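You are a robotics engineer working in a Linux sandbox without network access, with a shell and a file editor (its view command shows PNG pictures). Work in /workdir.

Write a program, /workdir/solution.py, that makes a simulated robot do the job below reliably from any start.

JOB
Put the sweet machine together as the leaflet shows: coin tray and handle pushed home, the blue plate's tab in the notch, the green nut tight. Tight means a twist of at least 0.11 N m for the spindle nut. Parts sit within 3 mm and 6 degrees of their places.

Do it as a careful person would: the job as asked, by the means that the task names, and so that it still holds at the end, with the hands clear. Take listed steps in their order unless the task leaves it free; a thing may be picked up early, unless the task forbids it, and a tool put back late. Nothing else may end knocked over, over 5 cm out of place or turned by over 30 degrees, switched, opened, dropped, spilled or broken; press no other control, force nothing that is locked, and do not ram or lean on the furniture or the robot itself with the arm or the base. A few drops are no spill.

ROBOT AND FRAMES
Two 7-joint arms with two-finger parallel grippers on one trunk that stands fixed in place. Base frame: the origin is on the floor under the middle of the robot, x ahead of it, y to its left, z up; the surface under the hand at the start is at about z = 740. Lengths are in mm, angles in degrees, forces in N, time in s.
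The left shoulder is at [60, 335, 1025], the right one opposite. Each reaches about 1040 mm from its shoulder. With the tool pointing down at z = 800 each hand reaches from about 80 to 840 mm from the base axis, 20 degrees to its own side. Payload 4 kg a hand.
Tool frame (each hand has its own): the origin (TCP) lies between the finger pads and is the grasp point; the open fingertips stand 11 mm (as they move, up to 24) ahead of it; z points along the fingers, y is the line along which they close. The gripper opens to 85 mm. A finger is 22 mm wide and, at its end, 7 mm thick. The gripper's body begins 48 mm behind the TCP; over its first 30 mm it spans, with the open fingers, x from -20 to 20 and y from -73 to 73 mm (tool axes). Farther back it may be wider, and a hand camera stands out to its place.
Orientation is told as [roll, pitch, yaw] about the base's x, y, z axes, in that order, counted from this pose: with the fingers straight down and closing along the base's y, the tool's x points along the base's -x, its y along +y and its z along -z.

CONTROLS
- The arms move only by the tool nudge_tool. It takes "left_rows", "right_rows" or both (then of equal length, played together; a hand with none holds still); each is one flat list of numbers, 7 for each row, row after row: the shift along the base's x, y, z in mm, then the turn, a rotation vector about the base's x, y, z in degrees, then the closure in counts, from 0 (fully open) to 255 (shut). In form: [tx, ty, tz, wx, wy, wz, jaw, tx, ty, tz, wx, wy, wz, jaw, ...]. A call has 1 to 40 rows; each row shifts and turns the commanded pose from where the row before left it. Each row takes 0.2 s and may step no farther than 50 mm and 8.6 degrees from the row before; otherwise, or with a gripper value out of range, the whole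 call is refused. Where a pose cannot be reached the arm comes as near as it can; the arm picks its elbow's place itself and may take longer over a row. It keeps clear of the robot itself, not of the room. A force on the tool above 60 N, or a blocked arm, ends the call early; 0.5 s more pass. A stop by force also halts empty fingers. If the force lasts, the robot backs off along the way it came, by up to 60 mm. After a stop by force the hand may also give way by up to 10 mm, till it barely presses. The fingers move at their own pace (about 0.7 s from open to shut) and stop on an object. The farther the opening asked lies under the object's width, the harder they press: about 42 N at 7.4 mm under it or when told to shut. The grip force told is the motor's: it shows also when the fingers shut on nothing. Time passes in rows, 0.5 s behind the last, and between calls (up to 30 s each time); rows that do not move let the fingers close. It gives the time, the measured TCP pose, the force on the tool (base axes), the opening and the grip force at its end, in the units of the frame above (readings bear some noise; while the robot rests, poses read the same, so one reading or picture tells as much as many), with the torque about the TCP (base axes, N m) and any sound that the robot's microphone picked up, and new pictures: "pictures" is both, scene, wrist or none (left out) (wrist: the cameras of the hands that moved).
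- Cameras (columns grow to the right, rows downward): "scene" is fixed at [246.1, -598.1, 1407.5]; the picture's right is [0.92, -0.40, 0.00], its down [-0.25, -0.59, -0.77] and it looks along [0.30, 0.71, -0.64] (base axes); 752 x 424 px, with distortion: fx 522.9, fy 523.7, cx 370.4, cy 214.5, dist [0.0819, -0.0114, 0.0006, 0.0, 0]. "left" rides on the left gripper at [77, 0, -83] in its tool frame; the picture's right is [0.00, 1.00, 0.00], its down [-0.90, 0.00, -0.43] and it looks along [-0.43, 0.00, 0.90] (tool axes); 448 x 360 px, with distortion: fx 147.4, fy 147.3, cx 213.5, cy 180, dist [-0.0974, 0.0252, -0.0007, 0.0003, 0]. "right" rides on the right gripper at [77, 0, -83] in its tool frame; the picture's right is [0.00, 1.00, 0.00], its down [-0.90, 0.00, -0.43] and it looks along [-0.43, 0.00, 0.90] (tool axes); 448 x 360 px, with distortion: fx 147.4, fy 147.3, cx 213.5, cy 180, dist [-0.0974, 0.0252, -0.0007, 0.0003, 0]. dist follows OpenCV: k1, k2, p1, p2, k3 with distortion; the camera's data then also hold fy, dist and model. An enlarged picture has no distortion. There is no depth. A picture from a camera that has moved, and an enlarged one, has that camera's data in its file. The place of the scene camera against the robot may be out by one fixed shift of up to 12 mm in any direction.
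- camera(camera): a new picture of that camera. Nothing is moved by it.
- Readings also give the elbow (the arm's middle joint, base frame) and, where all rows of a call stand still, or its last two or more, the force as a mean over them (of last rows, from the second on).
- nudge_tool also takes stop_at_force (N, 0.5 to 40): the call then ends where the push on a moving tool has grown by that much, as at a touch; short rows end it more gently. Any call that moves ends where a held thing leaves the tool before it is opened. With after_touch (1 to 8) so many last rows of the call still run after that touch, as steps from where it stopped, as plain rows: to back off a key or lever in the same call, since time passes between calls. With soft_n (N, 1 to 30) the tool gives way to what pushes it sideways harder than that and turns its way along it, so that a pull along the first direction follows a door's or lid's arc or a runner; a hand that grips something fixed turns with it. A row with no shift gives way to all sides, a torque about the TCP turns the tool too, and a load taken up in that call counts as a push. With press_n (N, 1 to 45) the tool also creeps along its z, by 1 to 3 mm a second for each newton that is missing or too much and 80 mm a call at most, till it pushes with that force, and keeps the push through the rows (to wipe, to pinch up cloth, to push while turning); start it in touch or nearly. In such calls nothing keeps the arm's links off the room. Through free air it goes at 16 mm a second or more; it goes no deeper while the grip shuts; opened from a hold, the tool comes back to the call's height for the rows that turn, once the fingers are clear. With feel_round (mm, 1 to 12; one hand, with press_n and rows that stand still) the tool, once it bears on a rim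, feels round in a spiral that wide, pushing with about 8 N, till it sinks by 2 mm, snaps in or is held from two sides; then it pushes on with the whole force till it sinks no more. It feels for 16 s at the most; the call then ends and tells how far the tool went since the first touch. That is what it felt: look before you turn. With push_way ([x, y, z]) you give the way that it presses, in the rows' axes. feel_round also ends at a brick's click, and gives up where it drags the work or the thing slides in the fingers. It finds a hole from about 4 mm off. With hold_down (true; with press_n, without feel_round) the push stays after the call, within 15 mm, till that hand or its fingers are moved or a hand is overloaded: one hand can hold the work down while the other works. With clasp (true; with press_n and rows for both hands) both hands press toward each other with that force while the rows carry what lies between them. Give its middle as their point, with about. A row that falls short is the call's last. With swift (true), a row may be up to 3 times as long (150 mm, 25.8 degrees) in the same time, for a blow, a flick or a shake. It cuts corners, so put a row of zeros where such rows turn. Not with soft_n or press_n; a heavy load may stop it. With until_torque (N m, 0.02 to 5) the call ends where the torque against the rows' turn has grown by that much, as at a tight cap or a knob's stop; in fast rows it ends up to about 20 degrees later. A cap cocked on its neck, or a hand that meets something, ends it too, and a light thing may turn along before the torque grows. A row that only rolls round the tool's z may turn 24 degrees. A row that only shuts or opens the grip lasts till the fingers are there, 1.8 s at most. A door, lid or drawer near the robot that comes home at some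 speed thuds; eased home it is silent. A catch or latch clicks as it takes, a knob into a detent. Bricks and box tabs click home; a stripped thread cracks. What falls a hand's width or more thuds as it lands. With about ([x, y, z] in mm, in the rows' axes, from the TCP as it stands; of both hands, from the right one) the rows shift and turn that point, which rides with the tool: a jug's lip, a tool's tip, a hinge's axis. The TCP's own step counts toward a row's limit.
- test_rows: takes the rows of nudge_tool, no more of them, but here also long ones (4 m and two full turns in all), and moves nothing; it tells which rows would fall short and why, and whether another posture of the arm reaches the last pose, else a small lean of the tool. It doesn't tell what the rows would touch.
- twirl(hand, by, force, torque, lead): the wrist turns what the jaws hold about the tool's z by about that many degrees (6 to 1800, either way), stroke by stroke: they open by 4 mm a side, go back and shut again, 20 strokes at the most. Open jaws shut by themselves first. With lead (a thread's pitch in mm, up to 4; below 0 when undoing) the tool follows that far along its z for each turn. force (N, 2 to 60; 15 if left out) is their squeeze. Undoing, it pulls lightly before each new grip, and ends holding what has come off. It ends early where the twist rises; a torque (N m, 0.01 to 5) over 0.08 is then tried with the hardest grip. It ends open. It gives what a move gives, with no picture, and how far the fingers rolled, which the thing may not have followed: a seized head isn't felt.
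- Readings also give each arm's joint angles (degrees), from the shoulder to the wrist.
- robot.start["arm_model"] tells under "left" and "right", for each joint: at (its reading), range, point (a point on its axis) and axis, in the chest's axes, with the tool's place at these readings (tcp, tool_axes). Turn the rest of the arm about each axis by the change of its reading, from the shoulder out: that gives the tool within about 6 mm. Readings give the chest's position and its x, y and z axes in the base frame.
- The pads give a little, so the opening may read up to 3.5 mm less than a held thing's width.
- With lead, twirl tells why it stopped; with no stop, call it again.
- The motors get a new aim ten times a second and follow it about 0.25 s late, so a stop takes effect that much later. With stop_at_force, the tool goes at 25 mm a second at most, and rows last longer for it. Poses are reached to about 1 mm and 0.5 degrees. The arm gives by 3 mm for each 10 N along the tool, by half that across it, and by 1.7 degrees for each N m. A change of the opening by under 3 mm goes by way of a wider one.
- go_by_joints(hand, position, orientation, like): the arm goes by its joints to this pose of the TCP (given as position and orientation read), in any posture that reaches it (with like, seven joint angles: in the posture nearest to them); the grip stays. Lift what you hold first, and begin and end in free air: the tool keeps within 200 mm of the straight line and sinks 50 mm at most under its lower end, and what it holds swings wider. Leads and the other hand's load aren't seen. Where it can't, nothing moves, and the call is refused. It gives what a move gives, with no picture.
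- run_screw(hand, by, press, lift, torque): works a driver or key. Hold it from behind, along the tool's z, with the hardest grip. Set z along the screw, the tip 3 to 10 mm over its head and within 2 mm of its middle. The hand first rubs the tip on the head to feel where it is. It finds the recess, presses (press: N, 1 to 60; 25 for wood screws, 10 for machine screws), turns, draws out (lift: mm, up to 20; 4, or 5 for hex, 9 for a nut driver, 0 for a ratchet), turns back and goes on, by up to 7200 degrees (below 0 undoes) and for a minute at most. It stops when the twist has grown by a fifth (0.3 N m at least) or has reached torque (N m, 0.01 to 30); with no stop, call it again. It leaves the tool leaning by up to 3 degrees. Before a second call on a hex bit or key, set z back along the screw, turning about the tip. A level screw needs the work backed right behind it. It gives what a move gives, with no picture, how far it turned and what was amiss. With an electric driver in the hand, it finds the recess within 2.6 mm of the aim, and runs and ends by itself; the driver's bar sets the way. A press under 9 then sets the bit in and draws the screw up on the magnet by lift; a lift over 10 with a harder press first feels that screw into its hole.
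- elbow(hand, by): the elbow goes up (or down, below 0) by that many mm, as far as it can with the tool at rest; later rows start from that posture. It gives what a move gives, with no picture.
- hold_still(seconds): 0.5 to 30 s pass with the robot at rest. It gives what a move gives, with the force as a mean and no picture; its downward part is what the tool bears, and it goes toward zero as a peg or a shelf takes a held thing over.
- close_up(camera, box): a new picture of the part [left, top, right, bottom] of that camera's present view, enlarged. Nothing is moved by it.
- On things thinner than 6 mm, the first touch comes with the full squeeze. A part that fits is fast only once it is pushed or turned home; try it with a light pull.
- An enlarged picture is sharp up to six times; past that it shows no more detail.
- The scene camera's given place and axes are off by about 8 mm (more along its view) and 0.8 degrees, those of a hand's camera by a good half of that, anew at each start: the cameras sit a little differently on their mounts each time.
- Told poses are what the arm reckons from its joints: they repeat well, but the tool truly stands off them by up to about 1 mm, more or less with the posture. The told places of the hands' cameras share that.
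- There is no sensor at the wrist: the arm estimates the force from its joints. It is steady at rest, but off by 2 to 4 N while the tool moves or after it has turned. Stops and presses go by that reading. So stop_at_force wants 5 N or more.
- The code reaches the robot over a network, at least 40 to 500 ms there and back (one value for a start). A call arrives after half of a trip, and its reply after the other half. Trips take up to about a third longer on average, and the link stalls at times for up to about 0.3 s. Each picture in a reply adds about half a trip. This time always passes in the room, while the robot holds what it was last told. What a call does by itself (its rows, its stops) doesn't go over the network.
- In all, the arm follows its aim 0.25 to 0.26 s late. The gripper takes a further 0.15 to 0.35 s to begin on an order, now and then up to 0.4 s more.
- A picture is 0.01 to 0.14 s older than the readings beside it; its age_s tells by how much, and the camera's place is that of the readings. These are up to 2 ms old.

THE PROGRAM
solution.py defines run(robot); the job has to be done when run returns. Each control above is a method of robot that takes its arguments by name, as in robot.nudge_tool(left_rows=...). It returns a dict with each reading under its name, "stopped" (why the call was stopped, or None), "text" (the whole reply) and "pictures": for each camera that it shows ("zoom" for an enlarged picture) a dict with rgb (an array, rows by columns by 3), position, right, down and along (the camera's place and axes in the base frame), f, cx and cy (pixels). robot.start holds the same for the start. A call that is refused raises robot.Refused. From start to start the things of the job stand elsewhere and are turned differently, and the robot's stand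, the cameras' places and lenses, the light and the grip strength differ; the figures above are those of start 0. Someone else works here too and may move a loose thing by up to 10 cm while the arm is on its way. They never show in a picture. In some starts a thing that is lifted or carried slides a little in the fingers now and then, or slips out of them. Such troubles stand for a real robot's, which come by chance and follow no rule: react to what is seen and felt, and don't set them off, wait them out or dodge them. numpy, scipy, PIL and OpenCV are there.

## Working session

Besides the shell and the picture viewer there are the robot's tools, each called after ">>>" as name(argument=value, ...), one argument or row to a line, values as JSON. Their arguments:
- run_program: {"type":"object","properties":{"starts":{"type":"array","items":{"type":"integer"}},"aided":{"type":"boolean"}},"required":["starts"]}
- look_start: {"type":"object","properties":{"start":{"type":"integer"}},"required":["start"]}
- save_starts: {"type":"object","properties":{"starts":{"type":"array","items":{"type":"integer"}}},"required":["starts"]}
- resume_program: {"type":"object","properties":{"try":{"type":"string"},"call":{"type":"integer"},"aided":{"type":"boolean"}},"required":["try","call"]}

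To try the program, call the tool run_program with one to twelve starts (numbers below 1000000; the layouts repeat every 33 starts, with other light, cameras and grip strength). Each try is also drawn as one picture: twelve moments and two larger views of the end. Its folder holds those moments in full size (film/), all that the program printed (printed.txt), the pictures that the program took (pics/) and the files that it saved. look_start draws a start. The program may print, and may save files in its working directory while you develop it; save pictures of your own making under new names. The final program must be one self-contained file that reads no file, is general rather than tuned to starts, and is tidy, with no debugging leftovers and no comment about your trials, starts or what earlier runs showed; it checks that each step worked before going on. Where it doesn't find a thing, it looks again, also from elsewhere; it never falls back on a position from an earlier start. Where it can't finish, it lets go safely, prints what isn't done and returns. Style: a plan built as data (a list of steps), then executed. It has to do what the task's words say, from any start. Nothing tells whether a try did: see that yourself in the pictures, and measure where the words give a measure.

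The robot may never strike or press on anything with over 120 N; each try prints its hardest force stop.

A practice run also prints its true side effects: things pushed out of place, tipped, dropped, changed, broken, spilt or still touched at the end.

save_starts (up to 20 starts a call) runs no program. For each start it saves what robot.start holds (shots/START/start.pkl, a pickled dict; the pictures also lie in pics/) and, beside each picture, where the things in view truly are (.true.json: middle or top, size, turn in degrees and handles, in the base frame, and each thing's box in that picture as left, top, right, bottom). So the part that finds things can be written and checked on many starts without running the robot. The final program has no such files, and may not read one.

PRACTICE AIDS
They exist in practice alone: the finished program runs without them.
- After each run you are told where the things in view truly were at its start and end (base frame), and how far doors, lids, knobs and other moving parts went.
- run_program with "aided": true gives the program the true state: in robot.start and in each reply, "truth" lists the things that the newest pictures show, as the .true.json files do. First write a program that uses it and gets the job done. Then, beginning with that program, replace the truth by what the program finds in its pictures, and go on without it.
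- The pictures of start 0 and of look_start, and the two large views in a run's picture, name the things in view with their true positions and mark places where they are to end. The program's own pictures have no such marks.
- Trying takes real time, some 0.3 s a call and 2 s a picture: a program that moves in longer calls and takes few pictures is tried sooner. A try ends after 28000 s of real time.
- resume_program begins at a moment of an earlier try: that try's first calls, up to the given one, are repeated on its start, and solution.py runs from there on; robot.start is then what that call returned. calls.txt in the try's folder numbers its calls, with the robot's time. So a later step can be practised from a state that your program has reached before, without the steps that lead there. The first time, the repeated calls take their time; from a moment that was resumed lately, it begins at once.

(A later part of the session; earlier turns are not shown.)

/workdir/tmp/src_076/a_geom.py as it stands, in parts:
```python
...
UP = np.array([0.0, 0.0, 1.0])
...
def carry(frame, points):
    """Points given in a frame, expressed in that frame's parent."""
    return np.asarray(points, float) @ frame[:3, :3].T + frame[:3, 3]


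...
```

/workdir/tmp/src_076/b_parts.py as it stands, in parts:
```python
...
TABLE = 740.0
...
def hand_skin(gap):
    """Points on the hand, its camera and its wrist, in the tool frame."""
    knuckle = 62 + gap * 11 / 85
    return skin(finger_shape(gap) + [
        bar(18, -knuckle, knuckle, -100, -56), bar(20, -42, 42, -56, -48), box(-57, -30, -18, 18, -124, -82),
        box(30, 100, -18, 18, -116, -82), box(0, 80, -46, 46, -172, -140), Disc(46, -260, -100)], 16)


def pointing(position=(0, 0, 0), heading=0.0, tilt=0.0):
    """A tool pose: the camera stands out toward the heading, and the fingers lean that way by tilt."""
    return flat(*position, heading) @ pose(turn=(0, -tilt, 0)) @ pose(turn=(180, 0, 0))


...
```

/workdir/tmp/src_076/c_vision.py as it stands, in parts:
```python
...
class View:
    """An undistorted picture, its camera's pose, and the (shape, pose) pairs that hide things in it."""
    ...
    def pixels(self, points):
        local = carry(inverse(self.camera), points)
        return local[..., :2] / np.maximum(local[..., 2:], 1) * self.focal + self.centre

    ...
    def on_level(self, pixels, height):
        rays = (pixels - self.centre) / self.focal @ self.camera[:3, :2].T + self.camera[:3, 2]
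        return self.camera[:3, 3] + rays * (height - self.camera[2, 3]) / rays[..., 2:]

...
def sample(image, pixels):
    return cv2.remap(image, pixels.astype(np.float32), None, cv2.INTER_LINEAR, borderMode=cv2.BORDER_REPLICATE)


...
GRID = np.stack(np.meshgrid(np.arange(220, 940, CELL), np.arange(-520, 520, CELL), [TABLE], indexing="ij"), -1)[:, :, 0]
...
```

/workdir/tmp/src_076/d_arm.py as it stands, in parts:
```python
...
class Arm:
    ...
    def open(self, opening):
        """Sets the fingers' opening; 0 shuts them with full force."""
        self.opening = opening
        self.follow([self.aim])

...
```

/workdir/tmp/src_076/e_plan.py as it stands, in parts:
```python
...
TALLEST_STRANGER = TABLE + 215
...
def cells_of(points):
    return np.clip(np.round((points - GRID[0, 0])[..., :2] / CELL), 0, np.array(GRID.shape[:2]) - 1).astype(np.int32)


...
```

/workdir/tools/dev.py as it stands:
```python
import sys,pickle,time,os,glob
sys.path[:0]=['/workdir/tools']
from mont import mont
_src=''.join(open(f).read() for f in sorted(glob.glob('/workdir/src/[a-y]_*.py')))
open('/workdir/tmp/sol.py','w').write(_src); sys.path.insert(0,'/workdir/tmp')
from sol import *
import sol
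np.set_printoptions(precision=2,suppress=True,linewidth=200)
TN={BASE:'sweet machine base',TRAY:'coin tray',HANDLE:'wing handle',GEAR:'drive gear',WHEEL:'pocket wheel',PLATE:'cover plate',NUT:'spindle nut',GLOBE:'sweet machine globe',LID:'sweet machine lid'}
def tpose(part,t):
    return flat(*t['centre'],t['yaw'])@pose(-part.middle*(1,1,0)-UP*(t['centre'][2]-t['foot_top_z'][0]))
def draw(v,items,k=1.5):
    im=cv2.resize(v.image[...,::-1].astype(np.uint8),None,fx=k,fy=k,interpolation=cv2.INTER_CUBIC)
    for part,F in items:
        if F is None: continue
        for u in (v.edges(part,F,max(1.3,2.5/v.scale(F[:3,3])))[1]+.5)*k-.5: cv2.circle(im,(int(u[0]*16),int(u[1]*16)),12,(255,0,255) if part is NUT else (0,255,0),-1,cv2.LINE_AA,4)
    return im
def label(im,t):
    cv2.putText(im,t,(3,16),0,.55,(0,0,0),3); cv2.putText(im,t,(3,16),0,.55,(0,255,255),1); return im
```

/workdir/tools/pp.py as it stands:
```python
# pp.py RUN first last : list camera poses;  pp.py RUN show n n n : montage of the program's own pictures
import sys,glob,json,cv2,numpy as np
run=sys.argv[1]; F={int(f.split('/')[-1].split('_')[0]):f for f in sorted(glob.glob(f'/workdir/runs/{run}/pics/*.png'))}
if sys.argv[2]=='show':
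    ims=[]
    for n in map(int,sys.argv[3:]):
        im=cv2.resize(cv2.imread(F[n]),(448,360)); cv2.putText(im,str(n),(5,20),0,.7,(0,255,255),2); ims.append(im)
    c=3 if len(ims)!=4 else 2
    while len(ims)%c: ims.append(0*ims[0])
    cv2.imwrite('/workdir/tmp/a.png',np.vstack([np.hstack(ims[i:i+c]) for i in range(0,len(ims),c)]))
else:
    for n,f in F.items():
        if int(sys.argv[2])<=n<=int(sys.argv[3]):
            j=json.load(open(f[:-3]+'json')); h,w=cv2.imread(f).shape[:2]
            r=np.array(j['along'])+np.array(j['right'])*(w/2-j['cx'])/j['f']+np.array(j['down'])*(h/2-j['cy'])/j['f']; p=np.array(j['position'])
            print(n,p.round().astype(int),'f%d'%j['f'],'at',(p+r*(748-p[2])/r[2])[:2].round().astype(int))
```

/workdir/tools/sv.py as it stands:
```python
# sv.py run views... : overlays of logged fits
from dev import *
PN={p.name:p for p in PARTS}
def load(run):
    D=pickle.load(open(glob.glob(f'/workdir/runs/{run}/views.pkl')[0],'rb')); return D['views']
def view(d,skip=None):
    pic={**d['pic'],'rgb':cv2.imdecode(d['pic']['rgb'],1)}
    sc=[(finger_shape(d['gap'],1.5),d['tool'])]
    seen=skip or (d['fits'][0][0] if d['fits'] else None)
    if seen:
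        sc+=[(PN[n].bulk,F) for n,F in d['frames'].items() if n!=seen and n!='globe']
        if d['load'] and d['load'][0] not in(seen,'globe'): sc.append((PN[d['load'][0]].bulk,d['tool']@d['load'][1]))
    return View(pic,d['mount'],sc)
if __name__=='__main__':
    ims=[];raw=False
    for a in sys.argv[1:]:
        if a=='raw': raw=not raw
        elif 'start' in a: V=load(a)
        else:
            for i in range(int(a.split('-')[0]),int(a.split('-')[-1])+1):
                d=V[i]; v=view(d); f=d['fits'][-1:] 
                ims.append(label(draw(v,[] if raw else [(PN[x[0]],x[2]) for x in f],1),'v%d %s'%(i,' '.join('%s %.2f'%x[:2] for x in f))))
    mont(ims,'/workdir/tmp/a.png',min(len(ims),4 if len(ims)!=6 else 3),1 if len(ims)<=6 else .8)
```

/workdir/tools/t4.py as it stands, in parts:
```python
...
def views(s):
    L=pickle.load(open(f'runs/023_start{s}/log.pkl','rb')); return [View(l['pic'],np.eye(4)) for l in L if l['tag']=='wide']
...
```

>>> run_program(
  starts=[23,25,26,53,54,55,57,60,61,62],
  aided=true,
)

```text
start 23: the program ran to its end; ended at 779 s after 424 calls; force stops 0; side effects: none; picture: runs/076_start23/film.png
truly, at the start (base frame, mm): sweet machine base middle [678.0, 57.0, 813.0], turned -92.0 degrees; coin tray middle [437.0, -28.0, 753.0], turned -99.0 degrees; wing handle middle [397.0, 195.0, 748.0], turned -99.0 degrees; drive gear middle [541.0, 260.0, 749.0], turned -76.0 degrees; pocket wheel middle [479.0, 157.0, 751.0], turned 178.0 degrees; cover plate middle [512.0, -141.0, 747.0], turned 174.0 degrees; sweet machine globe middle [676.0, 222.0, 790.0], turned -75.0 degrees; sweet machine lid middle [658.0, -96.0, 761.0], turned -88.0 degrees; spindle nut middle [534.0, -1.0, 748.0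], turned -166.0 degrees; square post middle [590.0, 380.0, 841.0], turned -90.0 degrees; brass thumb nut middle [485.0, 350.0, 748.0], turned 90.0 degrees; brass thumb nut middle [450.0, 410.0, 748.0], turned 90.0 degrees; square post middle [670.0, 380.0, 841.0], turned -90.0 degrees; bottle cap middle [532.0, -280.0, 749.0], turned 90.0 degrees; small soy sauce bottle middle [635.0, -260.0, 801.0], turned 3.0 degrees; post block middle [630.0, 380.0, 754.0], turned -90.0 degrees
truly, at the end (base frame, mm): sweet machine base middle [678.0, 57.0, 813.0], turned -92.0 degrees; coin tray middle [655.0, 56.0, 758.0], turned -92.0 degrees; wing handle middle [608.0, 59.0, 792.0], turned -92.0 degrees; drive gear middle [687.0, 57.0, 824.0], turned -81.0 degrees; pocket wheel middle [688.0, 57.0, 844.0], turned 178.0 degrees; cover plate middle [706.0, 56.0, 862.0], turned -93.0 degrees; sweet machine globe middle [687.0, 57.0, 897.0], turned -70.0 degrees; sweet machine lid middle [687.0, 57.0, 960.0], turned -90.0 degrees; spindle nut middle [687.0, 57.0, 878.0], turned 178.0 degrees; square post middle [590.0, 380.0, 841.0], turned -90.0 degrees; peg hook middle [517.0, 551.0, 769.0], turned -90.0 degrees; bottle cap middle [544.0, -460.0, 749.0], turned 90.0 degrees; brass thumb nut middle [450.0, 410.0, 748.0], turned 90.0 degrees; bottle cap middle [532.0, -400.0, 749.0], turned 90.0 degrees; peg hook middle [517.0, 617.0, 769.0], turned -90.0 degrees; square post middle [670.0, 380.0, 841.0], turned -90.0 degrees
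put the cover plate on, its tab in the notch: the cover plate is not firm in the fingers
The sweet machine is put together.
t 778.9 real 862 views 118

start 25: the program ran to its end; ended at 949 s after 453 calls; force stops 0; side effects: none; picture: runs/076_start25/film.png
truly, at the start (base frame, mm): sweet machine base middle [623.0, -84.0, 813.0], turned -99.0 degrees; coin tray middle [361.0, -231.0, 753.0], turned -123.0 degrees; wing handle middle [376.0, -134.0, 748.0], turned -25.0 degrees; drive gear middle [361.0, 110.0, 749.0], turned -124.0 degrees; pocket wheel middle [506.0, 60.0, 751.0], turned -91.0 degrees; cover plate middle [515.0, -303.0, 747.0], turned -92.0 degrees; sweet machine globe middle [655.0, 101.0, 790.0], turned -2.0 degrees; sweet machine lid middle [674.0, -234.0, 761.0], turned -89.0 degrees; spindle nut middle [463.0, -45.0, 748.0], turned 176.0 degrees; square post middle [540.0, 230.0, 841.0], turned -90.0 degrees; square post middle [620.0, 230.0, 841.0], turned -90.0 degrees; brass thumb nut middle [435.0, 200.0, 748.0], turned 90.0 degrees; brass thumb nut middle [400.0, 260.0, 748.0], turned 90.0 degrees; small soy sauce bottle middle [585.0, -410.0, 801.0], turned 3.0 degrees; post block middle [580.0, 230.0, 754.0], turned -90.0 degrees; bottle cap middle [482.0, -430.0, 749.0], turned 90.0 degrees
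truly, at the end (base frame, mm): sweet machine base middle [623.0, -84.0, 813.0], turned -99.0 degrees; coin tray middle [601.0, -78.0, 758.0], turned -99.0 degrees; wing handle middle [554.0, -72.0, 792.0], turned -99.0 degrees; drive gear middle [633.0, -85.0, 824.0], turned -134.0 degrees; pocket wheel middle [633.0, -85.0, 844.0], turned -100.0 degrees; cover plate middle [650.0, -88.0, 862.0], turned -100.0 degrees; sweet machine globe middle [633.0, -85.0, 897.0], turned -10.0 degrees; sweet machine lid middle [633.0, -86.0, 960.0], turned -97.0 degrees; spindle nut middle [632.0, -85.0, 878.0], turned 171.0 degrees; peg hook middle [467.0, 467.0, 769.0], turned -90.0 degrees; small cooking oil bottle middle [585.0, -485.0, 801.0], turned -16.0 degrees; peg hook middle [467.0, 533.0, 769.0], turned -90.0 degrees; peg hook middle [467.0, 401.0, 769.0], turned -90.0 degrees; small soy sauce bottle middle [585.0, -410.0, 801.0], turned 3.0 degrees; bottle cap middle [494.0, -490.0, 749.0], turned 90.0 degrees; hook rest middle [495.0, 500.0, 754.0], turned -90.0 degrees
tighten the nut: the cover plate does not sit right
The sweet machine is put together.
t 948.3 real 964 views 118

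start 26: the program ran to its end; ended at 915 s after 513 calls; force stops 0; side effects: none; picture: runs/076_start26/film.png
truly, at the start (base frame, mm): sweet machine base middle [551.0, -32.0, 813.0], turned -2.0 degrees; coin tray middle [379.0, -60.0, 753.0], turned 170.0 degrees; wing handle middle [352.0, 101.0, 748.0], turned 133.0 degrees; drive gear middle [704.0, -60.0, 749.0], turned 89.0 degrees; pocket wheel middle [479.0, 121.0, 751.0], turned -66.0 degrees; cover plate middle [477.0, -186.0, 747.0], turned -89.0 degrees; sweet machine globe middle [654.0, 144.0, 790.0], turned -59.0 degrees; sweet machine lid middle [653.0, -187.0, 761.0], turned -95.0 degrees; spindle nut middle [455.0, -72.0, 748.0], turned 78.0 degrees; square post middle [540.0, 280.0, 841.0], turned -90.0 degrees; square post middle [620.0, 280.0, 841.0], turned -90.0 degrees; brass thumb nut middle [435.0, 250.0, 748.0], turned 90.0 degrees; brass thumb nut middle [400.0, 310.0, 748.0], turned 90.0 degrees; post block middle [580.0, 280.0, 754.0], turned -90.0 degrees; peg hook middle [467.0, 451.0, 769.0], turned -90.0 degrees; peg hook middle [467.0, 517.0, 769.0], turned -90.0 degrees
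truly, at the end (base frame, mm): sweet machine base middle [550.0, 0.0, 813.0], turned -67.0 degrees; coin tray middle [529.0, -11.0, 758.0], turned -67.0 degrees; wing handle middle [485.0, -28.0, 793.0], turned -67.0 degrees; drive gear middle [704.0, -60.0, 749.0], turned 89.0 degrees; pocket wheel middle [479.0, 121.0, 751.0], turned -66.0 degrees; cover plate middle [477.0, -186.0, 747.0], turned -89.0 degrees; sweet machine globe middle [654.0, 144.0, 790.0], turned -59.0 degrees; sweet machine lid middle [653.0, -187.0, 761.0], turned -95.0 degrees; spindle nut middle [544.0, -135.0, 748.0], turned 78.0 degrees; peg hook middle [467.0, 517.0, 769.0], turned -90.0 degrees; peg hook middle [467.0, 451.0, 769.0], turned -90.0 degrees; small cooking oil bottle middle [585.0, -435.0, 801.0], turned -16.0 degrees; bottle cap middle [482.0, -500.0, 749.0], turned 90.0 degrees; peg hook middle [467.0, 583.0, 769.0], turned -90.0 degrees; bottle cap middle [494.0, -440.0, 749.0], turned 90.0 degrees; hook rest middle [495.0, 550.0, 754.0], turned -90.0 degrees
push the coin tray home: the coin tray is not firm in the fingers
push the coin tray home: the coin tray does not lie in the fingers as it should
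put the drive gear on the spindle: stopped in row 6 (right hand): the force on the tool changed by as much as was asked; the commanded pose now lies on the row's line, as far along as the tool got
put the drive gear on the spindle: stopped in row 5 (right hand): the force on the tool changed by as much as was asked; the commanded pose now lies on the row's line, as far along as the tool got
put the drive gear on the spindle: stopped in row 5 (right hand): the force on the tool changed by as much as was asked; the commanded pose now lies on the row's line, as far along as the tool got
put the drive gear on the spindle: stopped in row 5 (right hand): the force on the tool changed by as much as was asked; the commanded pose now lies on the row's line, as far along as the tool got
put the drive gear on the spindle: stopped in row 6 (right hand): the force on the tool changed by as much as was asked; the commanded pose now lies on the row's line, as far along as the tool got
put the drive gear on the spindle: stopped in row 5 (right hand): the force on the tool changed by as much as was asked; the commanded pose now lies on the row's line, as far along as the tool got
put the drive gear on the spindle: stopped in row 5 (right hand): the force on the tool changed by as much as was asked; the commanded pose now lies on the row's line, as far along as the tool got
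put the drive gear on the spindle: stopped in row 5 (right hand): the force on the tool changed by as much as was asked; the commanded pose now lies on the row's line, as far along as the tool got
Not done: put the drive gear on the spindle; put the pocket wheel on the spindle; put the cover plate on, its tab in the notch; put the nut on the spindle; tighten the nut; see that the wing handle is still home; put the globe on; put the lid on; take the hands away
t 914.6 real 933 views 190

start 53: the program ran to its end; ended at 707 s after 442 calls; force stops 0; side effects: none; picture: runs/076_start53/film.png
truly, at the start (base frame, mm): sweet machine base middle [639.0, 69.0, 813.0], turned 174.0 degrees; coin tray middle [518.0, 76.0, 753.0], turned 0.0 degrees; wing handle middle [373.0, 149.0, 748.0], turned 149.0 degrees; drive gear middle [358.0, 272.0, 749.0], turned 60.0 degrees; pocket wheel middle [471.0, 222.0, 751.0], turned 96.0 degrees; cover plate middle [419.0, -72.0, 747.0], turned -77.0 degrees; sweet machine globe middle [657.0, 251.0, 790.0], turned -75.0 degrees; sweet machine lid middle [669.0, -147.0, 762.0], turned 6.0 degrees; spindle nut middle [348.0, 34.0, 748.0], turned 152.0 degrees; square post middle [540.0, 380.0, 841.0], turned -90.0 degrees; square post middle [620.0, 380.0, 841.0], turned -90.0 degrees; brass thumb nut middle [435.0, 350.0, 748.0], turned 90.0 degrees; brass thumb nut middle [400.0, 410.0, 748.0], turned 90.0 degrees; post block middle [580.0, 380.0, 754.0], turned -90.0 degrees; peg hook middle [467.0, 551.0, 769.0], turned -90.0 degrees; peg hook middle [467.0, 617.0, 769.0], turned -90.0 degrees
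truly, at the end (base frame, mm): sweet machine base middle [653.0, 56.0, 813.0], turned -118.0 degrees; coin tray middle [633.0, 68.0, 758.0], turned -118.0 degrees; wing handle middle [590.0, 89.0, 792.0], turned -118.0 degrees; drive gear middle [660.0, 52.0, 824.0], turned 58.0 degrees; pocket wheel middle [661.0, 52.0, 844.0], turned 62.0 degrees; cover plate middle [678.0, 43.0, 862.0], turned -117.0 degrees; sweet machine globe middle [661.0, 52.0, 897.0], turned -90.0 degrees; sweet machine lid middle [661.0, 52.0, 960.0], turned 7.0 degrees; spindle nut middle [661.0, 52.0, 878.0], turned 153.0 degrees; square post middle [540.0, 380.0, 841.0], turned -90.0 degrees; peg hook middle [467.0, 551.0, 769.0], turned -90.0 degrees; bottle cap middle [494.0, -460.0, 749.0], turned 90.0 degrees; square post middle [620.0, 380.0, 841.0], turned -90.0 degrees; bottle cap middle [482.0, -400.0, 749.0], turned 90.0 degrees; peg hook middle [467.0, 617.0, 769.0], turned -90.0 degrees; brass thumb nut middle [400.0, 410.0, 748.0], turned 90.0 degrees
push the wing handle home: the wing handle is not firm in the fingers
The sweet machine is put together.
t 706.6 real 825 views 124

start 54: the program ran to its end; ended at 655 s after 421 calls; force stops 0; side effects: none; picture: runs/076_start54/film.png
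truly, at the start (base frame, mm): sweet machine base middle [631.0, 67.0, 813.0], turned -101.0 degrees; coin tray middle [357.0, 80.0, 753.0], turned -34.0 degrees; wing handle middle [458.0, 94.0, 748.0], turned -68.0 degrees; drive gear middle [361.0, 331.0, 749.0], turned 31.0 degrees; pocket wheel middle [487.0, 240.0, 751.0], turned -125.0 degrees; cover plate middle [474.0, -92.0, 747.0], turned 178.0 degrees; sweet machine globe middle [667.0, 246.0, 790.0], turned -91.0 degrees; sweet machine lid middle [661.0, -130.0, 762.0], turned -93.0 degrees; spindle nut middle [385.0, -29.0, 748.0], turned 107.0 degrees; small soy sauce bottle middle [585.0, -260.0, 801.0], turned 3.0 degrees; square post middle [540.0, 380.0, 841.0], turned -90.0 degrees; bottle cap middle [482.0, -280.0, 749.0], turned 90.0 degrees; small fish sauce bottle middle [660.0, -260.0, 801.0], turned 10.0 degrees; small cooking oil bottle middle [585.0, -335.0, 801.0], turned -16.0 degrees; brass thumb nut middle [435.0, 350.0, 748.0], turned 90.0 degrees; square post middle [620.0, 380.0, 841.0], turned -90.0 degrees
truly, at the end (base frame, mm): sweet machine base middle [631.0, 67.0, 813.0], turned -101.0 degrees; coin tray middle [608.0, 71.0, 758.0], turned -101.0 degrees; wing handle middle [561.0, 81.0, 792.0], turned -101.0 degrees; drive gear middle [640.0, 65.0, 824.0], turned 28.0 degrees; pocket wheel middle [639.0, 64.0, 844.0], turned -102.0 degrees; cover plate middle [658.0, 62.0, 862.0], turned -102.0 degrees; sweet machine globe middle [641.0, 65.0, 897.0], turned -95.0 degrees; sweet machine lid middle [641.0, 66.0, 960.0], turned -104.0 degrees; spindle nut middle [640.0, 65.0, 878.0], turned 124.0 degrees; square post middle [540.0, 380.0, 841.0], turned -90.0 degrees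; peg hook middle [467.0, 551.0, 769.0], turned -90.0 degrees; square post middle [620.0, 380.0, 841.0], turned -90.0 degrees; bottle cap middle [494.0, -460.0, 749.0], turned 90.0 degrees; bottle cap middle [482.0, -400.0, 749.0], turned 90.0 degrees; peg hook middle [467.0, 617.0, 769.0], turned -90.0 degrees; brass thumb nut middle [400.0, 410.0, 748.0], turned 90.0 degrees
The sweet machine is put together.
t 654.9 real 746 views 114

start 55: the program ran to its end; ended at 821 s after 454 calls; force stops 0; side effects: none; picture: runs/076_start55/film.png
truly, at the start (base frame, mm): sweet machine base middle [640.0, 4.0, 813.0], turned -121.0 degrees; coin tray middle [407.0, 15.0, 753.0], turned 157.0 degrees; wing handle middle [430.0, 129.0, 748.0], turned 32.0 degrees; drive gear middle [366.0, 284.0, 749.0], turned -90.0 degrees; pocket wheel middle [461.0, 217.0, 751.0], turned 3.0 degrees; cover plate middle [463.0, -125.0, 747.0], turned 4.0 degrees; sweet machine globe middle [633.0, 199.0, 790.0], turned -91.0 degrees; sweet machine lid middle [604.0, -187.0, 762.0], turned -178.0 degrees; spindle nut middle [502.0, 70.0, 748.0], turned -48.0 degrees; square post middle [540.0, 330.0, 841.0], turned -90.0 degrees; square post middle [620.0, 330.0, 841.0], turned -90.0 degrees; brass thumb nut middle [435.0, 300.0, 748.0], turned 90.0 degrees; brass thumb nut middle [400.0, 360.0, 748.0], turned 90.0 degrees; post block middle [580.0, 330.0, 754.0], turned -90.0 degrees; peg hook middle [467.0, 501.0, 769.0], turned -90.0 degrees; small soy sauce bottle middle [585.0, -310.0, 801.0], turned 3.0 degrees
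truly, at the end (base frame, mm): sweet machine base middle [640.0, 4.0, 813.0], turned -121.0 degrees; coin tray middle [620.0, 16.0, 758.0], turned -121.0 degrees; wing handle middle [579.0, 41.0, 792.0], turned -121.0 degrees; drive gear middle [648.0, 0.0, 824.0], turned -96.0 degrees; pocket wheel middle [648.0, 0.0, 844.0], turned -31.0 degrees; cover plate middle [664.0, -10.0, 862.0], turned -122.0 degrees; sweet machine globe middle [648.0, 1.0, 897.0], turned -89.0 degrees; sweet machine lid middle [647.0, 1.0, 960.0], turned -180.0 degrees; spindle nut middle [648.0, 0.0, 878.0], turned -31.0 degrees; peg hook middle [467.0, 501.0, 769.0], turned -90.0 degrees; square post middle [540.0, 330.0, 841.0], turned -90.0 degrees; peg hook middle [467.0, 567.0, 769.0], turned -90.0 degrees; bottle cap middle [494.0, -510.0, 749.0], turned 90.0 degrees; bottle cap middle [482.0, -450.0, 749.0], turned 90.0 degrees; small cooking oil bottle middle [585.0, -385.0, 801.0], turned -16.0 degrees; bottle cap middle [494.0, -390.0, 749.0], turned 90.0 degrees
make room in front of the base: the spindle nut is not where it was
The sweet machine is put together.
t 820.5 real 879 views 130

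start 57: the program ran to its end; ended at 762 s after 420 calls; force stops 0; side effects: none; picture: runs/076_start57/film.png
truly, at the start (base frame, mm): sweet machine base middle [713.0, 75.0, 813.0], turned -92.0 degrees; coin tray middle [507.0, 48.0, 753.0], turned -77.0 degrees; wing handle middle [640.0, 198.0, 748.0], turned 128.0 degrees; drive gear middle [432.0, 241.0, 749.0], turned 53.0 degrees; pocket wheel middle [551.0, 241.0, 751.0], turned 88.0 degrees; cover plate middle [591.0, -59.0, 747.0], turned 90.0 degrees; sweet machine globe middle [758.0, 229.0, 790.0], turned -107.0 degrees; sweet machine lid middle [752.0, -103.0, 761.0], turned -26.0 degrees; spindle nut middle [468.0, -98.0, 748.0], turned -169.0 degrees; square post middle [640.0, 380.0, 841.0], turned -90.0 degrees; brass thumb nut middle [535.0, 350.0, 748.0], turned 90.0 degrees; brass thumb nut middle [500.0, 410.0, 748.0], turned 90.0 degrees; square post middle [720.0, 380.0, 841.0], turned -90.0 degrees; bottle cap middle [582.0, -280.0, 749.0], turned 90.0 degrees; small soy sauce bottle middle [685.0, -260.0, 801.0], turned 3.0 degrees; peg hook middle [567.0, 551.0, 769.0], turned -90.0 degrees
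truly, at the end (base frame, mm): sweet machine base middle [693.0, 89.0, 813.0], turned -93.0 degrees; coin tray middle [670.0, 91.0, 758.0], turned -92.0 degrees; wing handle middle [623.0, 92.0, 792.0], turned -93.0 degrees; drive gear middle [703.0, 89.0, 824.0], turned 22.0 degrees; pocket wheel middle [702.0, 88.0, 844.0], turned 88.0 degrees; cover plate middle [721.0, 89.0, 862.0], turned -93.0 degrees; sweet machine globe middle [703.0, 90.0, 897.0], turned -106.0 degrees; sweet machine lid middle [703.0, 91.0, 960.0], turned -27.0 degrees; spindle nut middle [702.0, 89.0, 878.0], turned 178.0 degrees; square post middle [640.0, 380.0, 841.0], turned -90.0 degrees; brass thumb nut middle [500.0, 410.0, 748.0], turned 90.0 degrees; peg hook middle [567.0, 551.0, 769.0], turned -90.0 degrees; bottle cap middle [594.0, -460.0, 749.0], turned 90.0 degrees; bottle cap middle [582.0, -400.0, 749.0], turned 90.0 degrees; peg hook middle [567.0, 617.0, 769.0], turned -90.0 degrees; brass thumb nut middle [535.0, 350.0, 748.0], turned 90.0 degrees
The sweet machine is put together.
t 761.4 real 835 views 106

start 60: the program ran to its end; ended at 705 s after 439 calls; force stops 0; side effects: none; picture: runs/076_start60/film.png
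truly, at the start (base frame, mm): sweet machine base middle [657.0, 32.0, 813.0], turned -2.0 degrees; coin tray middle [513.0, -15.0, 753.0], turned -75.0 degrees; wing handle middle [529.0, 93.0, 748.0], turned -49.0 degrees; drive gear middle [468.0, 173.0, 749.0], turned -2.0 degrees; pocket wheel middle [582.0, 207.0, 751.0], turned -79.0 degrees; cover plate middle [611.0, -161.0, 747.0], turned -64.0 degrees; sweet machine globe middle [739.0, 199.0, 790.0], turned -100.0 degrees; sweet machine lid middle [755.0, -135.0, 761.0], turned 173.0 degrees; spindle nut middle [498.0, -115.0, 748.0], turned -160.0 degrees; square post middle [640.0, 330.0, 841.0], turned -90.0 degrees; brass thumb nut middle [535.0, 300.0, 748.0], turned 90.0 degrees; brass thumb nut middle [500.0, 360.0, 748.0], turned 90.0 degrees; square post middle [720.0, 330.0, 841.0], turned -90.0 degrees; post block middle [680.0, 330.0, 754.0], turned -90.0 degrees; peg hook middle [567.0, 501.0, 769.0], turned -90.0 degrees; peg hook middle [567.0, 567.0, 769.0], turned -90.0 degrees
truly, at the end (base frame, mm): sweet machine base middle [648.0, 64.0, 813.0], turned -30.0 degrees; coin tray middle [636.0, 44.0, 758.0], turned -30.0 degrees; wing handle middle [612.0, 2.0, 792.0], turned -30.0 degrees; drive gear middle [653.0, 71.0, 824.0], turned -5.0 degrees; pocket wheel middle [652.0, 72.0, 844.0], turned -120.0 degrees; cover plate middle [662.0, 87.0, 862.0], turned -32.0 degrees; sweet machine globe middle [653.0, 72.0, 897.0], turned -98.0 degrees; sweet machine lid middle [652.0, 72.0, 960.0], turned 179.0 degrees; spindle nut middle [652.0, 71.0, 878.0], turned -165.0 degrees; peg hook middle [567.0, 501.0, 769.0], turned -90.0 degrees; peg hook middle [567.0, 567.0, 769.0],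 turned -90.0 degrees; hook bar middle [472.0, 600.0, 753.0], turned -90.0 degrees; bottle cap middle [582.0, -450.0, 749.0], turned 90.0 degrees; bottle cap middle [594.0, -510.0, 749.0], turned 90.0 degrees; brass thumb nut middle [500.0, 360.0, 748.0], turned 90.0 degrees; square post middle [640.0, 330.0, 841.0], turned -90.0 degrees
put the lid on: the lid is not firm in the fingers
The sweet machine is put together.
t 705.3 real 792 views 110

start 61: the program ran to its end; ended at 742 s after 424 calls; force stops 0; side effects: none; picture: runs/076_start61/film.png
truly, at the start (base frame, mm): sweet machine base middle [694.0, 83.0, 813.0], turned -91.0 degrees; coin tray middle [471.0, 51.0, 753.0], turned -95.0 degrees; wing handle middle [572.0, 65.0, 748.0], turned 174.0 degrees; drive gear middle [473.0, 277.0, 749.0], turned -62.0 degrees; pocket wheel middle [606.0, 239.0, 751.0], turned -81.0 degrees; cover plate middle [545.0, -51.0, 747.0], turned 16.0 degrees; sweet machine globe middle [750.0, 238.0, 790.0], turned -100.0 degrees; sweet machine lid middle [754.0, -78.0, 761.0], turned -103.0 degrees; spindle nut middle [558.0, 138.0, 748.0], turned -84.0 degrees; square post middle [640.0, 380.0, 841.0], turned -90.0 degrees; brass thumb nut middle [535.0, 350.0, 748.0], turned 90.0 degrees; brass thumb nut middle [500.0, 410.0, 748.0], turned 90.0 degrees; square post middle [720.0, 380.0, 841.0], turned -90.0 degrees; post block middle [680.0, 380.0, 754.0], turned -90.0 degrees; peg hook middle [567.0, 551.0, 769.0], turned -90.0 degrees; bottle cap middle [582.0, -280.0, 749.0], turned 90.0 degrees
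truly, at the end (base frame, mm): sweet machine base middle [679.0, 85.0, 813.0], turned -90.0 degrees; coin tray middle [656.0, 84.0, 758.0], turned -90.0 degrees; wing handle middle [608.0, 85.0, 792.0], turned -90.0 degrees; drive gear middle [688.0, 85.0, 824.0], turned -65.0 degrees; pocket wheel middle [688.0, 84.0, 844.0], turned -90.0 degrees; cover plate middle [706.0, 85.0, 862.0], turned -92.0 degrees; sweet machine globe middle [687.0, 85.0, 897.0], turned -96.0 degrees; sweet machine lid middle [686.0, 84.0, 960.0], turned -105.0 degrees; spindle nut middle [688.0, 85.0, 878.0], turned -90.0 degrees; square post middle [640.0, 380.0, 841.0], turned -90.0 degrees; brass thumb nut middle [500.0, 410.0, 748.0], turned 90.0 degrees; peg hook middle [567.0, 551.0, 769.0], turned -90.0 degrees; bottle cap middle [594.0, -460.0, 749.0], turned 90.0 degrees; bottle cap middle [582.0, -400.0, 749.0], turned 90.0 degrees; peg hook middle [567.0, 617.0, 769.0], turned -90.0 degrees; brass thumb nut middle [535.0, 350.0, 748.0], turned 90.0 degrees
The sweet machine is put together.
t 742.2 real 817 views 103

start 62: the program ran to its end; ended at 798 s after 440 calls; force stops 0; side effects: none; picture: runs/076_start62/film.png
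truly, at the start (base frame, mm): sweet machine base middle [715.0, -36.0, 813.0], turned 78.0 degrees; coin tray middle [493.0, -90.0, 753.0], turned -101.0 degrees; wing handle middle [456.0, -193.0, 748.0], turned -93.0 degrees; drive gear middle [458.0, 138.0, 749.0], turned 154.0 degrees; pocket wheel middle [549.0, 33.0, 751.0], turned -2.0 degrees; cover plate middle [634.0, -186.0, 747.0], turned -114.0 degrees; sweet machine globe middle [724.0, 157.0, 790.0], turned -92.0 degrees; sweet machine lid middle [773.0, -195.0, 761.0], turned -96.0 degrees; spindle nut middle [595.0, -55.0, 748.0], turned -133.0 degrees; square post middle [640.0, 280.0, 841.0], turned -90.0 degrees; brass thumb nut middle [535.0, 250.0, 748.0], turned 90.0 degrees; brass thumb nut middle [500.0, 310.0, 748.0], turned 90.0 degrees; square post middle [720.0, 280.0, 841.0], turned -90.0 degrees; small soy sauce bottle middle [685.0, -360.0, 801.0], turned 3.0 degrees; bottle cap middle [582.0, -380.0, 749.0], turned 90.0 degrees; post block middle [680.0, 280.0, 754.0], turned -90.0 degrees
truly, at the end (base frame, mm): sweet machine base middle [658.0, -55.0, 813.0], turned -57.0 degrees; coin tray middle [639.0, -69.0, 758.0], turned -57.0 degrees; wing handle middle [599.0, -94.0, 792.0], turned -57.0 degrees; drive gear middle [666.0, -50.0, 824.0], turned 149.0 degrees; pocket wheel middle [666.0, -50.0, 844.0], turned 33.0 degrees; cover plate middle [681.0, -40.0, 862.0], turned -58.0 degrees; sweet machine globe middle [666.0, -50.0, 897.0], turned -84.0 degrees; sweet machine lid middle [666.0, -50.0, 960.0], turned -93.0 degrees; spindle nut middle [666.0, -50.0, 878.0], turned -146.0 degrees; hook bar middle [472.0, 550.0, 753.0], turned -90.0 degrees; peg hook middle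 [567.0, 517.0, 769.0], turned -90.0 degrees; peg hook middle [567.0, 451.0, 769.0], turned -90.0 degrees; bottle cap middle [582.0, -500.0, 749.0], turned 90.0 degrees; peg hook middle [567.0, 583.0, 769.0], turned -90.0 degrees; bottle cap middle [594.0, -440.0, 749.0], turned 90.0 degrees; hook rest middle [595.0, 550.0, 754.0], turned -90.0 degrees
The sweet machine is put together.
t 797.8 real 836 views 109
```

```bash
cd /workdir; grep -n "TROUBLE" runs/076_start26/trace.txt | cut -c1-90 | head -5; L=$(grep -n "TROUBLE stopped" runs/076_start26/trace.txt | head -1 | cut -d: -f1); sed -n "$((L-14)),$((L+6))p" runs/076_start26/trace.txt | cut -c1-250; ls runs/076_start26/film; grep -n "def hand_shape\|def finger_shape\|def hand_skin" -A14 src/b_parts.py | head -60
```

```text
239: 223.1  242  137    TROUBLE the coin tray is not firm in the fingers
372: 326.7  351  197    TROUBLE the coin tray does not lie in the fingers as it should
638: 551.0  580  316   TROUBLE stopped in row 6 (right hand): the force on the tool change
696: 603.4  634  344   TROUBLE stopped in row 5 (right hand): the force on the tool change
753: 652.2  682  371   TROUBLE stopped in row 5 (right hand): the force on the tool change
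 529.9  565  308 > fit_part drive gear
 529.9  565  308  > lay_ready drive gear
 529.9  565  308   > make_way drive gear
 529.9  565  308  > take drive gear .
 529.9  565  308   > travel [470.0 490.0 1010.0] h0.0 t0.0
 537.3  569  310      . n l 22 [67.4 555.1 163.8]  -> [470.3 491.2 1009.8] [0.3 0.2 179.9] e [0.3 1.2 -0.2] F [0 1 2] Tz 0.05 g 84.8 0 q [-22 20 -1 89 -0 71 22]  
 537.3  569  310   > travel [702.0 -60.2 828.4] h94.4 t0.0
 543.1  572  312      . n r 21 [232.0 429.8 -181.6]  -> [702.4 -59.8 826.9] [-0.1 0.3 -86.3] e [0.4 0.4 -1.5] F [0 0 -1] Tz 0.07 g 40.3 0 q [14 71 -42 32 40 84 59]  
 543.1  572  312   > measure drive gear
 543.1  574  313      FIT v108 drive gear 1.38 [702.1 -60.3 740.1] y4.3 l0.0 n3 TRUE d[-1.7 -0.3] y89 l0 z740
 543.1  574  313   < measure 0.27
 547.4  577  314     . n r 8 [0.1 -0.2 -22.9]  -> [702.2 -59.7 804.9] [-0.1 0.3 -86.3] e [0.1 0.6 -0.7] F [1 -0 -0] Tz 0.07 g 40.3 0 q [13 72 -42 34 40 82 59]  
 549.1  578  315     . n r 5 [-0.1 -0.6 0.7]  -> [701.8 -60.4 805.4] [-0.1 0.3 -86.3] e [-0.3 -0.1 -0.2] F [1 0 0] Tz 0.01 g 40.3 0 q [13 72 -42 34 40 82 58]  
 551.0  580  316     . n r 8 [0.3 0.1 -31.8] {'stop_at_force': 14} -> [703.2 -60.5 797.0] [0.8 0.1 -86.5] e [1.1 -0.2 23.4] F [-1 -1 -0] Tz 0.01 g 40.3 0 q [13 72 -41 36 40 79 58] row 6 (right hand): the force on the tool changed by as much as was as
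 551.0  580  316   TROUBLE stopped in row 6 (right hand): the force on the tool changed by as much as was asked; the commanded pose now lies on the row's line, as far along as the tool got
 551.0  580  316 > recover
 551.0  580  316  > free_hand
 551.0  580  316   > draw_back 40
 552.0  580  317      . n r 1 [0.0 0.0 0.0]  -> [702.5 -60.0 797.3] [0.4 0.4 -86.5] e [-0.7 0.5 0.3] F [-0 -1 1] Tz -0.03 g 40.3 0 q [13 72 -41 35 40 80 58]  
 554.1  582  318      . n r 7 [-0.8 -0.1 55.0]  -> [701.7 -60.1 851.1] [0.2 0.4 -86.4] e [-0.7 0.5 -0.9] F [-0 -0 -1] Tz 0.03 g 40.3 0 q [14 70 -41 31 38 86 60]  
 554.1  582  318  > survey
00_0s.png
01_37s.png
02_76s.png
03_99s.png
04_139s.png
05_212s.png
06_296s.png
07_417s.png
08_575s.png
09_675s.png
10_795s.png
11_915s.png
11:def finger_shape(gap, margin=0.0):
12-    tip = fingertip(gap) + margin
13-    links = ((11, 6.5, -37.5, 0), (7, 12, -44, -7), (14, 33, -56, -44))
14-    return [bar(half + margin, *sorted(side * (gap / 2 + np.array([-margin, thick + margin]))), tip + back, tip + front)
15-            for side in (-1, 1) for half, thick, back, front in links]
16-
17-
18-@lru_cache(maxsize=None)
19:def hand_skin(gap):
20-    """Points on the hand, its camera and its wrist, in the tool frame."""
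21-    knuckle = 62 + gap * 11 / 85
22-    return skin(finger_shape(gap) + [
23-        bar(18, -knuckle, knuckle, -100, -56), bar(20, -42, 42, -56, -48), box(-57, -30, -18, 18, -124, -82),
24-        box(30, 100, -18, 18, -116, -82), box(0, 80, -46, 46, -172, -140), Disc(46, -260, -100)], 16)
25-
26-
27-def pointing(position=(0, 0, 0), heading=0.0, tilt=0.0):
28-    """A tool pose: the camera stands out toward the heading, and the fingers lean that way by tilt."""
29-    return flat(*position, heading) @ pose(turn=(0, -tilt, 0)) @ pose(turn=(180, 0, 0))
30-
31-
32-# Tool is where the fingers shut and hold is where they then are, both in the part's frame.
33-Grip = namedtuple("Grip", "tool hold pivot width opening cost")
```

```bash
cd /workdir && grep "stop_at_force': 14" runs/076_start26/trace.txt | tail -8 | cut -c60-150; cat > /tmp/r.py <<'E'
import sys; sys.path.insert(0,'/workdir/tools')
from sv import *
D=pickle.load(open('/workdir/runs/076_start26/views.pkl','rb')); V=D['views']; b,s,st=D['maps']
im=np.dstack([np.clip(b*4,0,255),st*120,np.clip(s*6,0,255)]).astype(np.uint8); im=cv2.resize(im,None,fx=2.4,fy=2.4,interpolation=0)
for p in carry(pointing((702,-60,775),94),hand_skin(40)):
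    if p[2]<TALLEST_STRANGER: q=cells_of(p)*2.4; cv2.circle(im,(int(q[1]),int(q[0])),1,(255,255,255),-1)
ims=[np.ascontiguousarray(im[::-1,::-1]),draw(view(V[109]),[],1.2)]+[cv2.resize(cv2.imread(f),(624,352)) for f in ('/workdir/runs/076_start26/film/03_99s.png','/workdir/shots/25/pics/000_scene.png')]
H=np.zeros((432+352,1248,3),np.uint8)
for k,i in enumerate(ims): H[432*(k//2):432*(k//2)+i.shape[0],624*(k%2):624*(k%2)+i.shape[1]]=i
cv2.imwrite('/workdir/tmp/a.png',H)
E
python3 /tmp/r.py
```

```text
e': 14} -> [703.2 -60.5 797.0] [0.8 0.1 -86.5] e [1.1 -0.2 23.4] F [-1 -1 -0] Tz 0.01 g 40.
e': 14} -> [702.9 -61.6 797.6] [-0.1 -0.2 -85.9] e [0.8 -1.0 23.9] F [-1 -1 -0] Tz -0.15 g 
e': 14} -> [703.0 -61.0 797.6] [-0.1 0.3 -85.5] e [0.9 -0.4 23.9] F [-1 0 2] Tz -0.04 g 39.
e': 14} -> [703.6 -60.9 797.9] [0.2 0.1 -85.8] e [1.4 -0.6 24.2] F [-2 -0 1] Tz -0.04 g 39.
e': 14} -> [702.7 -60.3 797.7] [-0.1 0.3 -85.7] e [0.5 0.3 24.0] F [-0 -0 0] Tz 0.03 g 39.9
e': 14} -> [703.1 -59.7 797.6] [0.1 -0.4 -85.7] e [0.8 0.6 23.9] F [-1 -1 1] Tz -0.11 g 40.
e': 14} -> [702.9 -60.2 798.2] [-0.3 0.1 -85.5] e [0.7 0.1 24.6] F [0 0 -1] Tz -0.05 g 39.9
e': 14} -> [703.0 -59.8 797.5] [0.1 -0.1 -85.7] e [0.9 0.6 23.8] F [-1 0 -0] Tz 0.0 g 40.3 
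```

View /workdir/tmp/a.png

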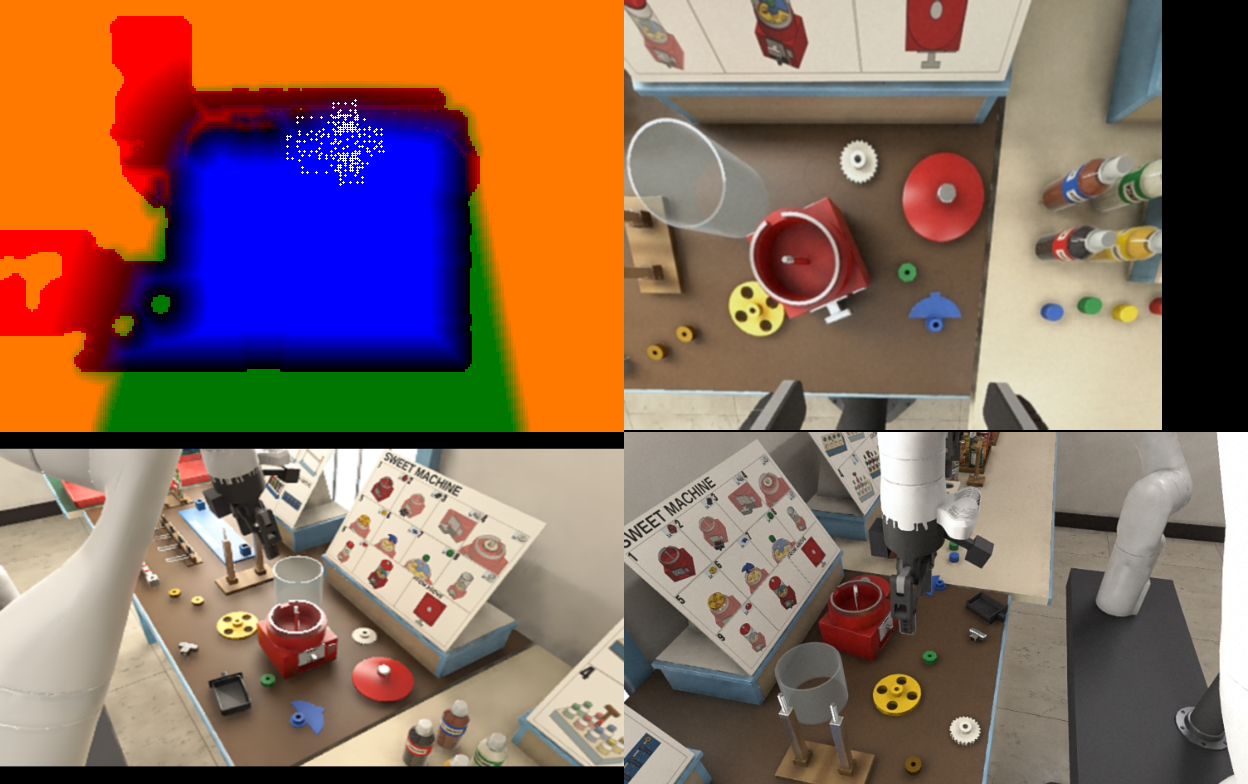

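```bash
cd /workdir && cat > /tmp/r.py <<'E'
import sys; sys.path.insert(0,'/workdir/tools')
from sv import *
for run,y0 in (('075_start26',-130),('075_start23',-40),('075_start62',-130)):
    V=[d for d in load(run) if abs(d['pic']['f']-205)<1.5 and not np.allclose(d['mount'],np.eye(4)) and d['side']=='right']
    rows={}
    for d in V[1:]:
        v=view(d); xs=np.arange(720,1100.); P=np.stack([xs,0*xs+y0,0*xs+TABLE],-1)[None]+np.arange(-12,13,3)[:,None,None]*np.array([0,1,0])
        c=np.log(sample(v.image,v.pixels(P))+8).mean(0); br=c[:,2]-c[:,0]; i=np.argmax(br>0); j=i+np.argmax((c[i:,0]>c[i:,0].max()-.2))
        print(run,v.camera[[0,2],3].round(),'blue from',xs[i],'white from',xs[j]); 
        for k,x in(('blue',xs[i]),('white',xs[j])): s=(x-v.camera[0,3])/(v.camera[2,3]-TABLE); rows.setdefault(k,[]).append((1,s,x))
    for k,r in rows.items(): r=np.array(r); print('  ',k,'x,height',np.linalg.lstsq(r[:,:2],r[:,2],rcond=None)[0])
E
python3 /tmp/r.py; grep -n "^def grips" -A22 src/b_parts.py; grep -n "^GLOBE = " -A14 src/b_parts.py;  python3 tools/pp.py 073_start26 275 310 | head -6
```

```text
075_start26 [ 549. 1164.] blue from 788.0 white from 805.0
075_start26 [ 644. 1152.] blue from 771.0 white from 783.0
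075_start26 [ 452. 1148.] blue from 810.0 white from 835.0
075_start26 [ 431. 1112.] blue from 720.0 white from 993.0
   blue x,height [768.79   5.47]
   white x,height [700.72 180.84]
075_start23 [ 555. 1168.] blue from 847.0 white from 862.0
075_start23 [ 648. 1156.] blue from 830.0 white from 841.0
075_start23 [ 457. 1151.] blue from 720.0 white from 814.0
075_start23 [ 436. 1115.] blue from 720.0 white from 720.0
   blue x,height [ 939.42 -254.62]
   white x,height [ 895.18 -122.47]
075_start62 [ 549. 1167.] blue from 720.0 white from 864.0
075_start62 [ 643. 1155.] blue from 893.0 white from 908.0
075_start62 [ 453. 1150.] blue from 720.0 white from 755.0
075_start62 [ 431. 1115.] blue from 720.0 white from 1041.0
   blue x,height [768.49  -8.64]
   white x,height [701.75 203.39]
36:def grips(tip, width, opening, headings, tilts, period=360):
37-    """Tool poses in a part's frame with the fingertips at tip; the first tilt is liked best."""
38-    def grip(spin, heading, tilt):
39-        rise = 0.12 * abs(tilt) if abs(tilt) <= 90 else 0
40-        tool = flat(yaw=spin) @ pointing(tip + rise * UP, heading, tilt) @ flat(z=-fingertip(width))
41-        return Grip(tool, tool, flat(yaw=spin) @ flat(*tip, heading), width, opening, min(abs(tilt - tilts[0]) / 20, 1))
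42-
43-    return list(starmap(grip, product(range(0, 360, period), headings, tilts)))
44-
45-
46-def edge_grips(tip, width, opening, slant):
47-    """Grips with one finger under the edge of an upturned disc, which swings into line with the fingers."""
48-    def tool(spin, heading, lean):
49-        return flat(yaw=spin) @ pose(tip, (0, lean, 0)) @ pointing(heading=heading) @ flat(z=-fingertip(width))
50-
51-    return [Grip(tool(spin, heading, 90 + slant), tool(spin, heading, 90), None, width, opening, 0)
52-            for spin, heading in product(range(15, 360, 30), (90, 270))]
53-
54-
55-def leaning(axis, *leans):
56-    return [pose(turn=lean * np.array(axis)) for lean in leans]
57-
58-
155:GLOBE = Part(
156-    "globe",
157-    [Disc(58.15, 0, 100.2, [bore(54.65)])],
158-    GLASS, 0.68, 0, grips((55.8, 0, 75.6), 5, 34, (90, 270), (0, 15), 30), seat=(0, 0, 107), opaque=False,
159-    falls=leaning((0, 1, 0), 90), rescues=grips((55.8, 0, 75.6), 5, 34, (90, 270), (-15,), 30),
160-    ends=(flat(), pose((0, 0, 100.2), (180, 0, 0))))
161-LID = Part(
162-    "lid",
163-    [Disc(60.85, 7.8, 13.65, fillet=1.5), Disc(12.6, 28, 43.1, fillet=2.4), Disc(53, 0, 7.8)],
164-    RED, 0.88, 0, grips((0, 0, 26), 26, 46, (0,), (0, 20), 30), seat=(0, 0, 199.3),
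165-    falls=leaning((0, 1, 0), -30, 149), rescues=edge_grips((44, 0, 8), 18, 40, 5))
166-PARTS = (BASE, LID, GLOBE, WHEEL, PLATE, GEAR, TRAY, NUT, HANDLE)
167-
168-
278 [ 548 -122 1167] f205 at [ 630 -124]
279 [ 548 -122 1167] f424 at [554  27]
280 [ 548 -122 1167] f767 at [ 654 -200]
281 [ 548 -122 1167] f862 at [ 470 -195]
282 [ 548 -122 1167] f771 at [703 -65]
283 [ 548 -122 1167] f857 at [ 539 -144]
```

```bash
cd /workdir && cat > /tmp/r.py <<'E'
import sys; sys.path.insert(0,'/workdir/tools')
from sv import *
import json
v=view(load('076_start26')[109]); c=v.on_level(np.array([381/1.2,80/1.2]),TABLE+87); e=v.camera[:3,3]; r=v.on_level(np.array([399/1.2,0]),TABLE)-e; p=e+r*(c[1]-e[1])/r[1]; print(c,p)
j=json.load(open('/workdir/shots/25/pics/000_scene.json'))
def ray(u,w):
    q=cv2.undistortPoints(np.array([[[(u-624)*752/624,(w-432)*424/352]]]),np.array([[j['f'],0,j['cx']],[0,j['fy'],j['cy']],[0,0,1]]),np.array(j['dist'],float))[0,0]
    return np.array(j['along'])+q[0]*np.array(j['right'])+q[1]*np.array(j['down'])
e=np.array(j['position']); r=ray(843,569); c=e+r*(TABLE+87-e[2])/r[2]; r=ray(758,440); p=e+r*(c[1]-e[1])/r[1]; print(c,p,np.degrees(np.arctan2(p[2]-c[2],p[0]-c[0])))
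W=pickle.load(open('/workdir/tmp/wide.pkl','rb')); T=[]
for n,D in W.items():
    for d in D[:2]:
        v=View({**d['pic'],'rgb':cv2.imdecode(d['pic']['rgb'],1)},np.eye(4)); c=np.log(sample(v.image,v.pixels(GRID+78*UP))+8); t=np.stack([c[...,1],c[...,0]-c[...,1],c[...,2]-c[...,1]],-1)
        t-=np.median(t[(np.abs(GRID[...,0]-540)<140)&(np.abs(GRID[...,1]-50)<200)],0)
        m=np.median(t[:,np.abs(GRID[0,:,1]-20)<110],1); i=125+np.argmin(m[125:170,1]); T.append([GRID[i,0,0],*m[i]])
T=np.array(T); print(np.percentile(T[:,1:],[0,3,50,97,100],axis=0)); print(np.unique(T[:,0],return_counts=True))
E
python3 /tmp/r.py
```

```text
[ 754.12 -237.36  827.  ] [ 801.29 -237.36  853.67]
[ 717.41 -216.83  827.  ] [ 852.5  -216.83 1117.  ] 65.02183434845756
[[-0.53 -0.47 -0.06]
 [-0.28 -0.45 -0.04]
 [ 0.25 -0.4   0.31]
 [ 0.48 -0.01  0.36]
 [ 0.52  0.17  0.4 ]]
(array([720., 732., 740., 744., 748., 752., 756., 760., 764., 768., 784., 788., 792., 796., 800., 804., 808., 816., 820., 824., 828., 836., 844., 852., 860., 864., 868., 872., 876., 880., 888., 892.,
       896.]), array([ 2,  1,  5, 13, 25, 14, 16,  6,  3,  1,  1,  3,  9, 24, 18, 11, 12,  3,  2,  1,  2,  4,  3,  1,  2,  5,  1,  1,  5,  2,  3,  4,  3]))
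```

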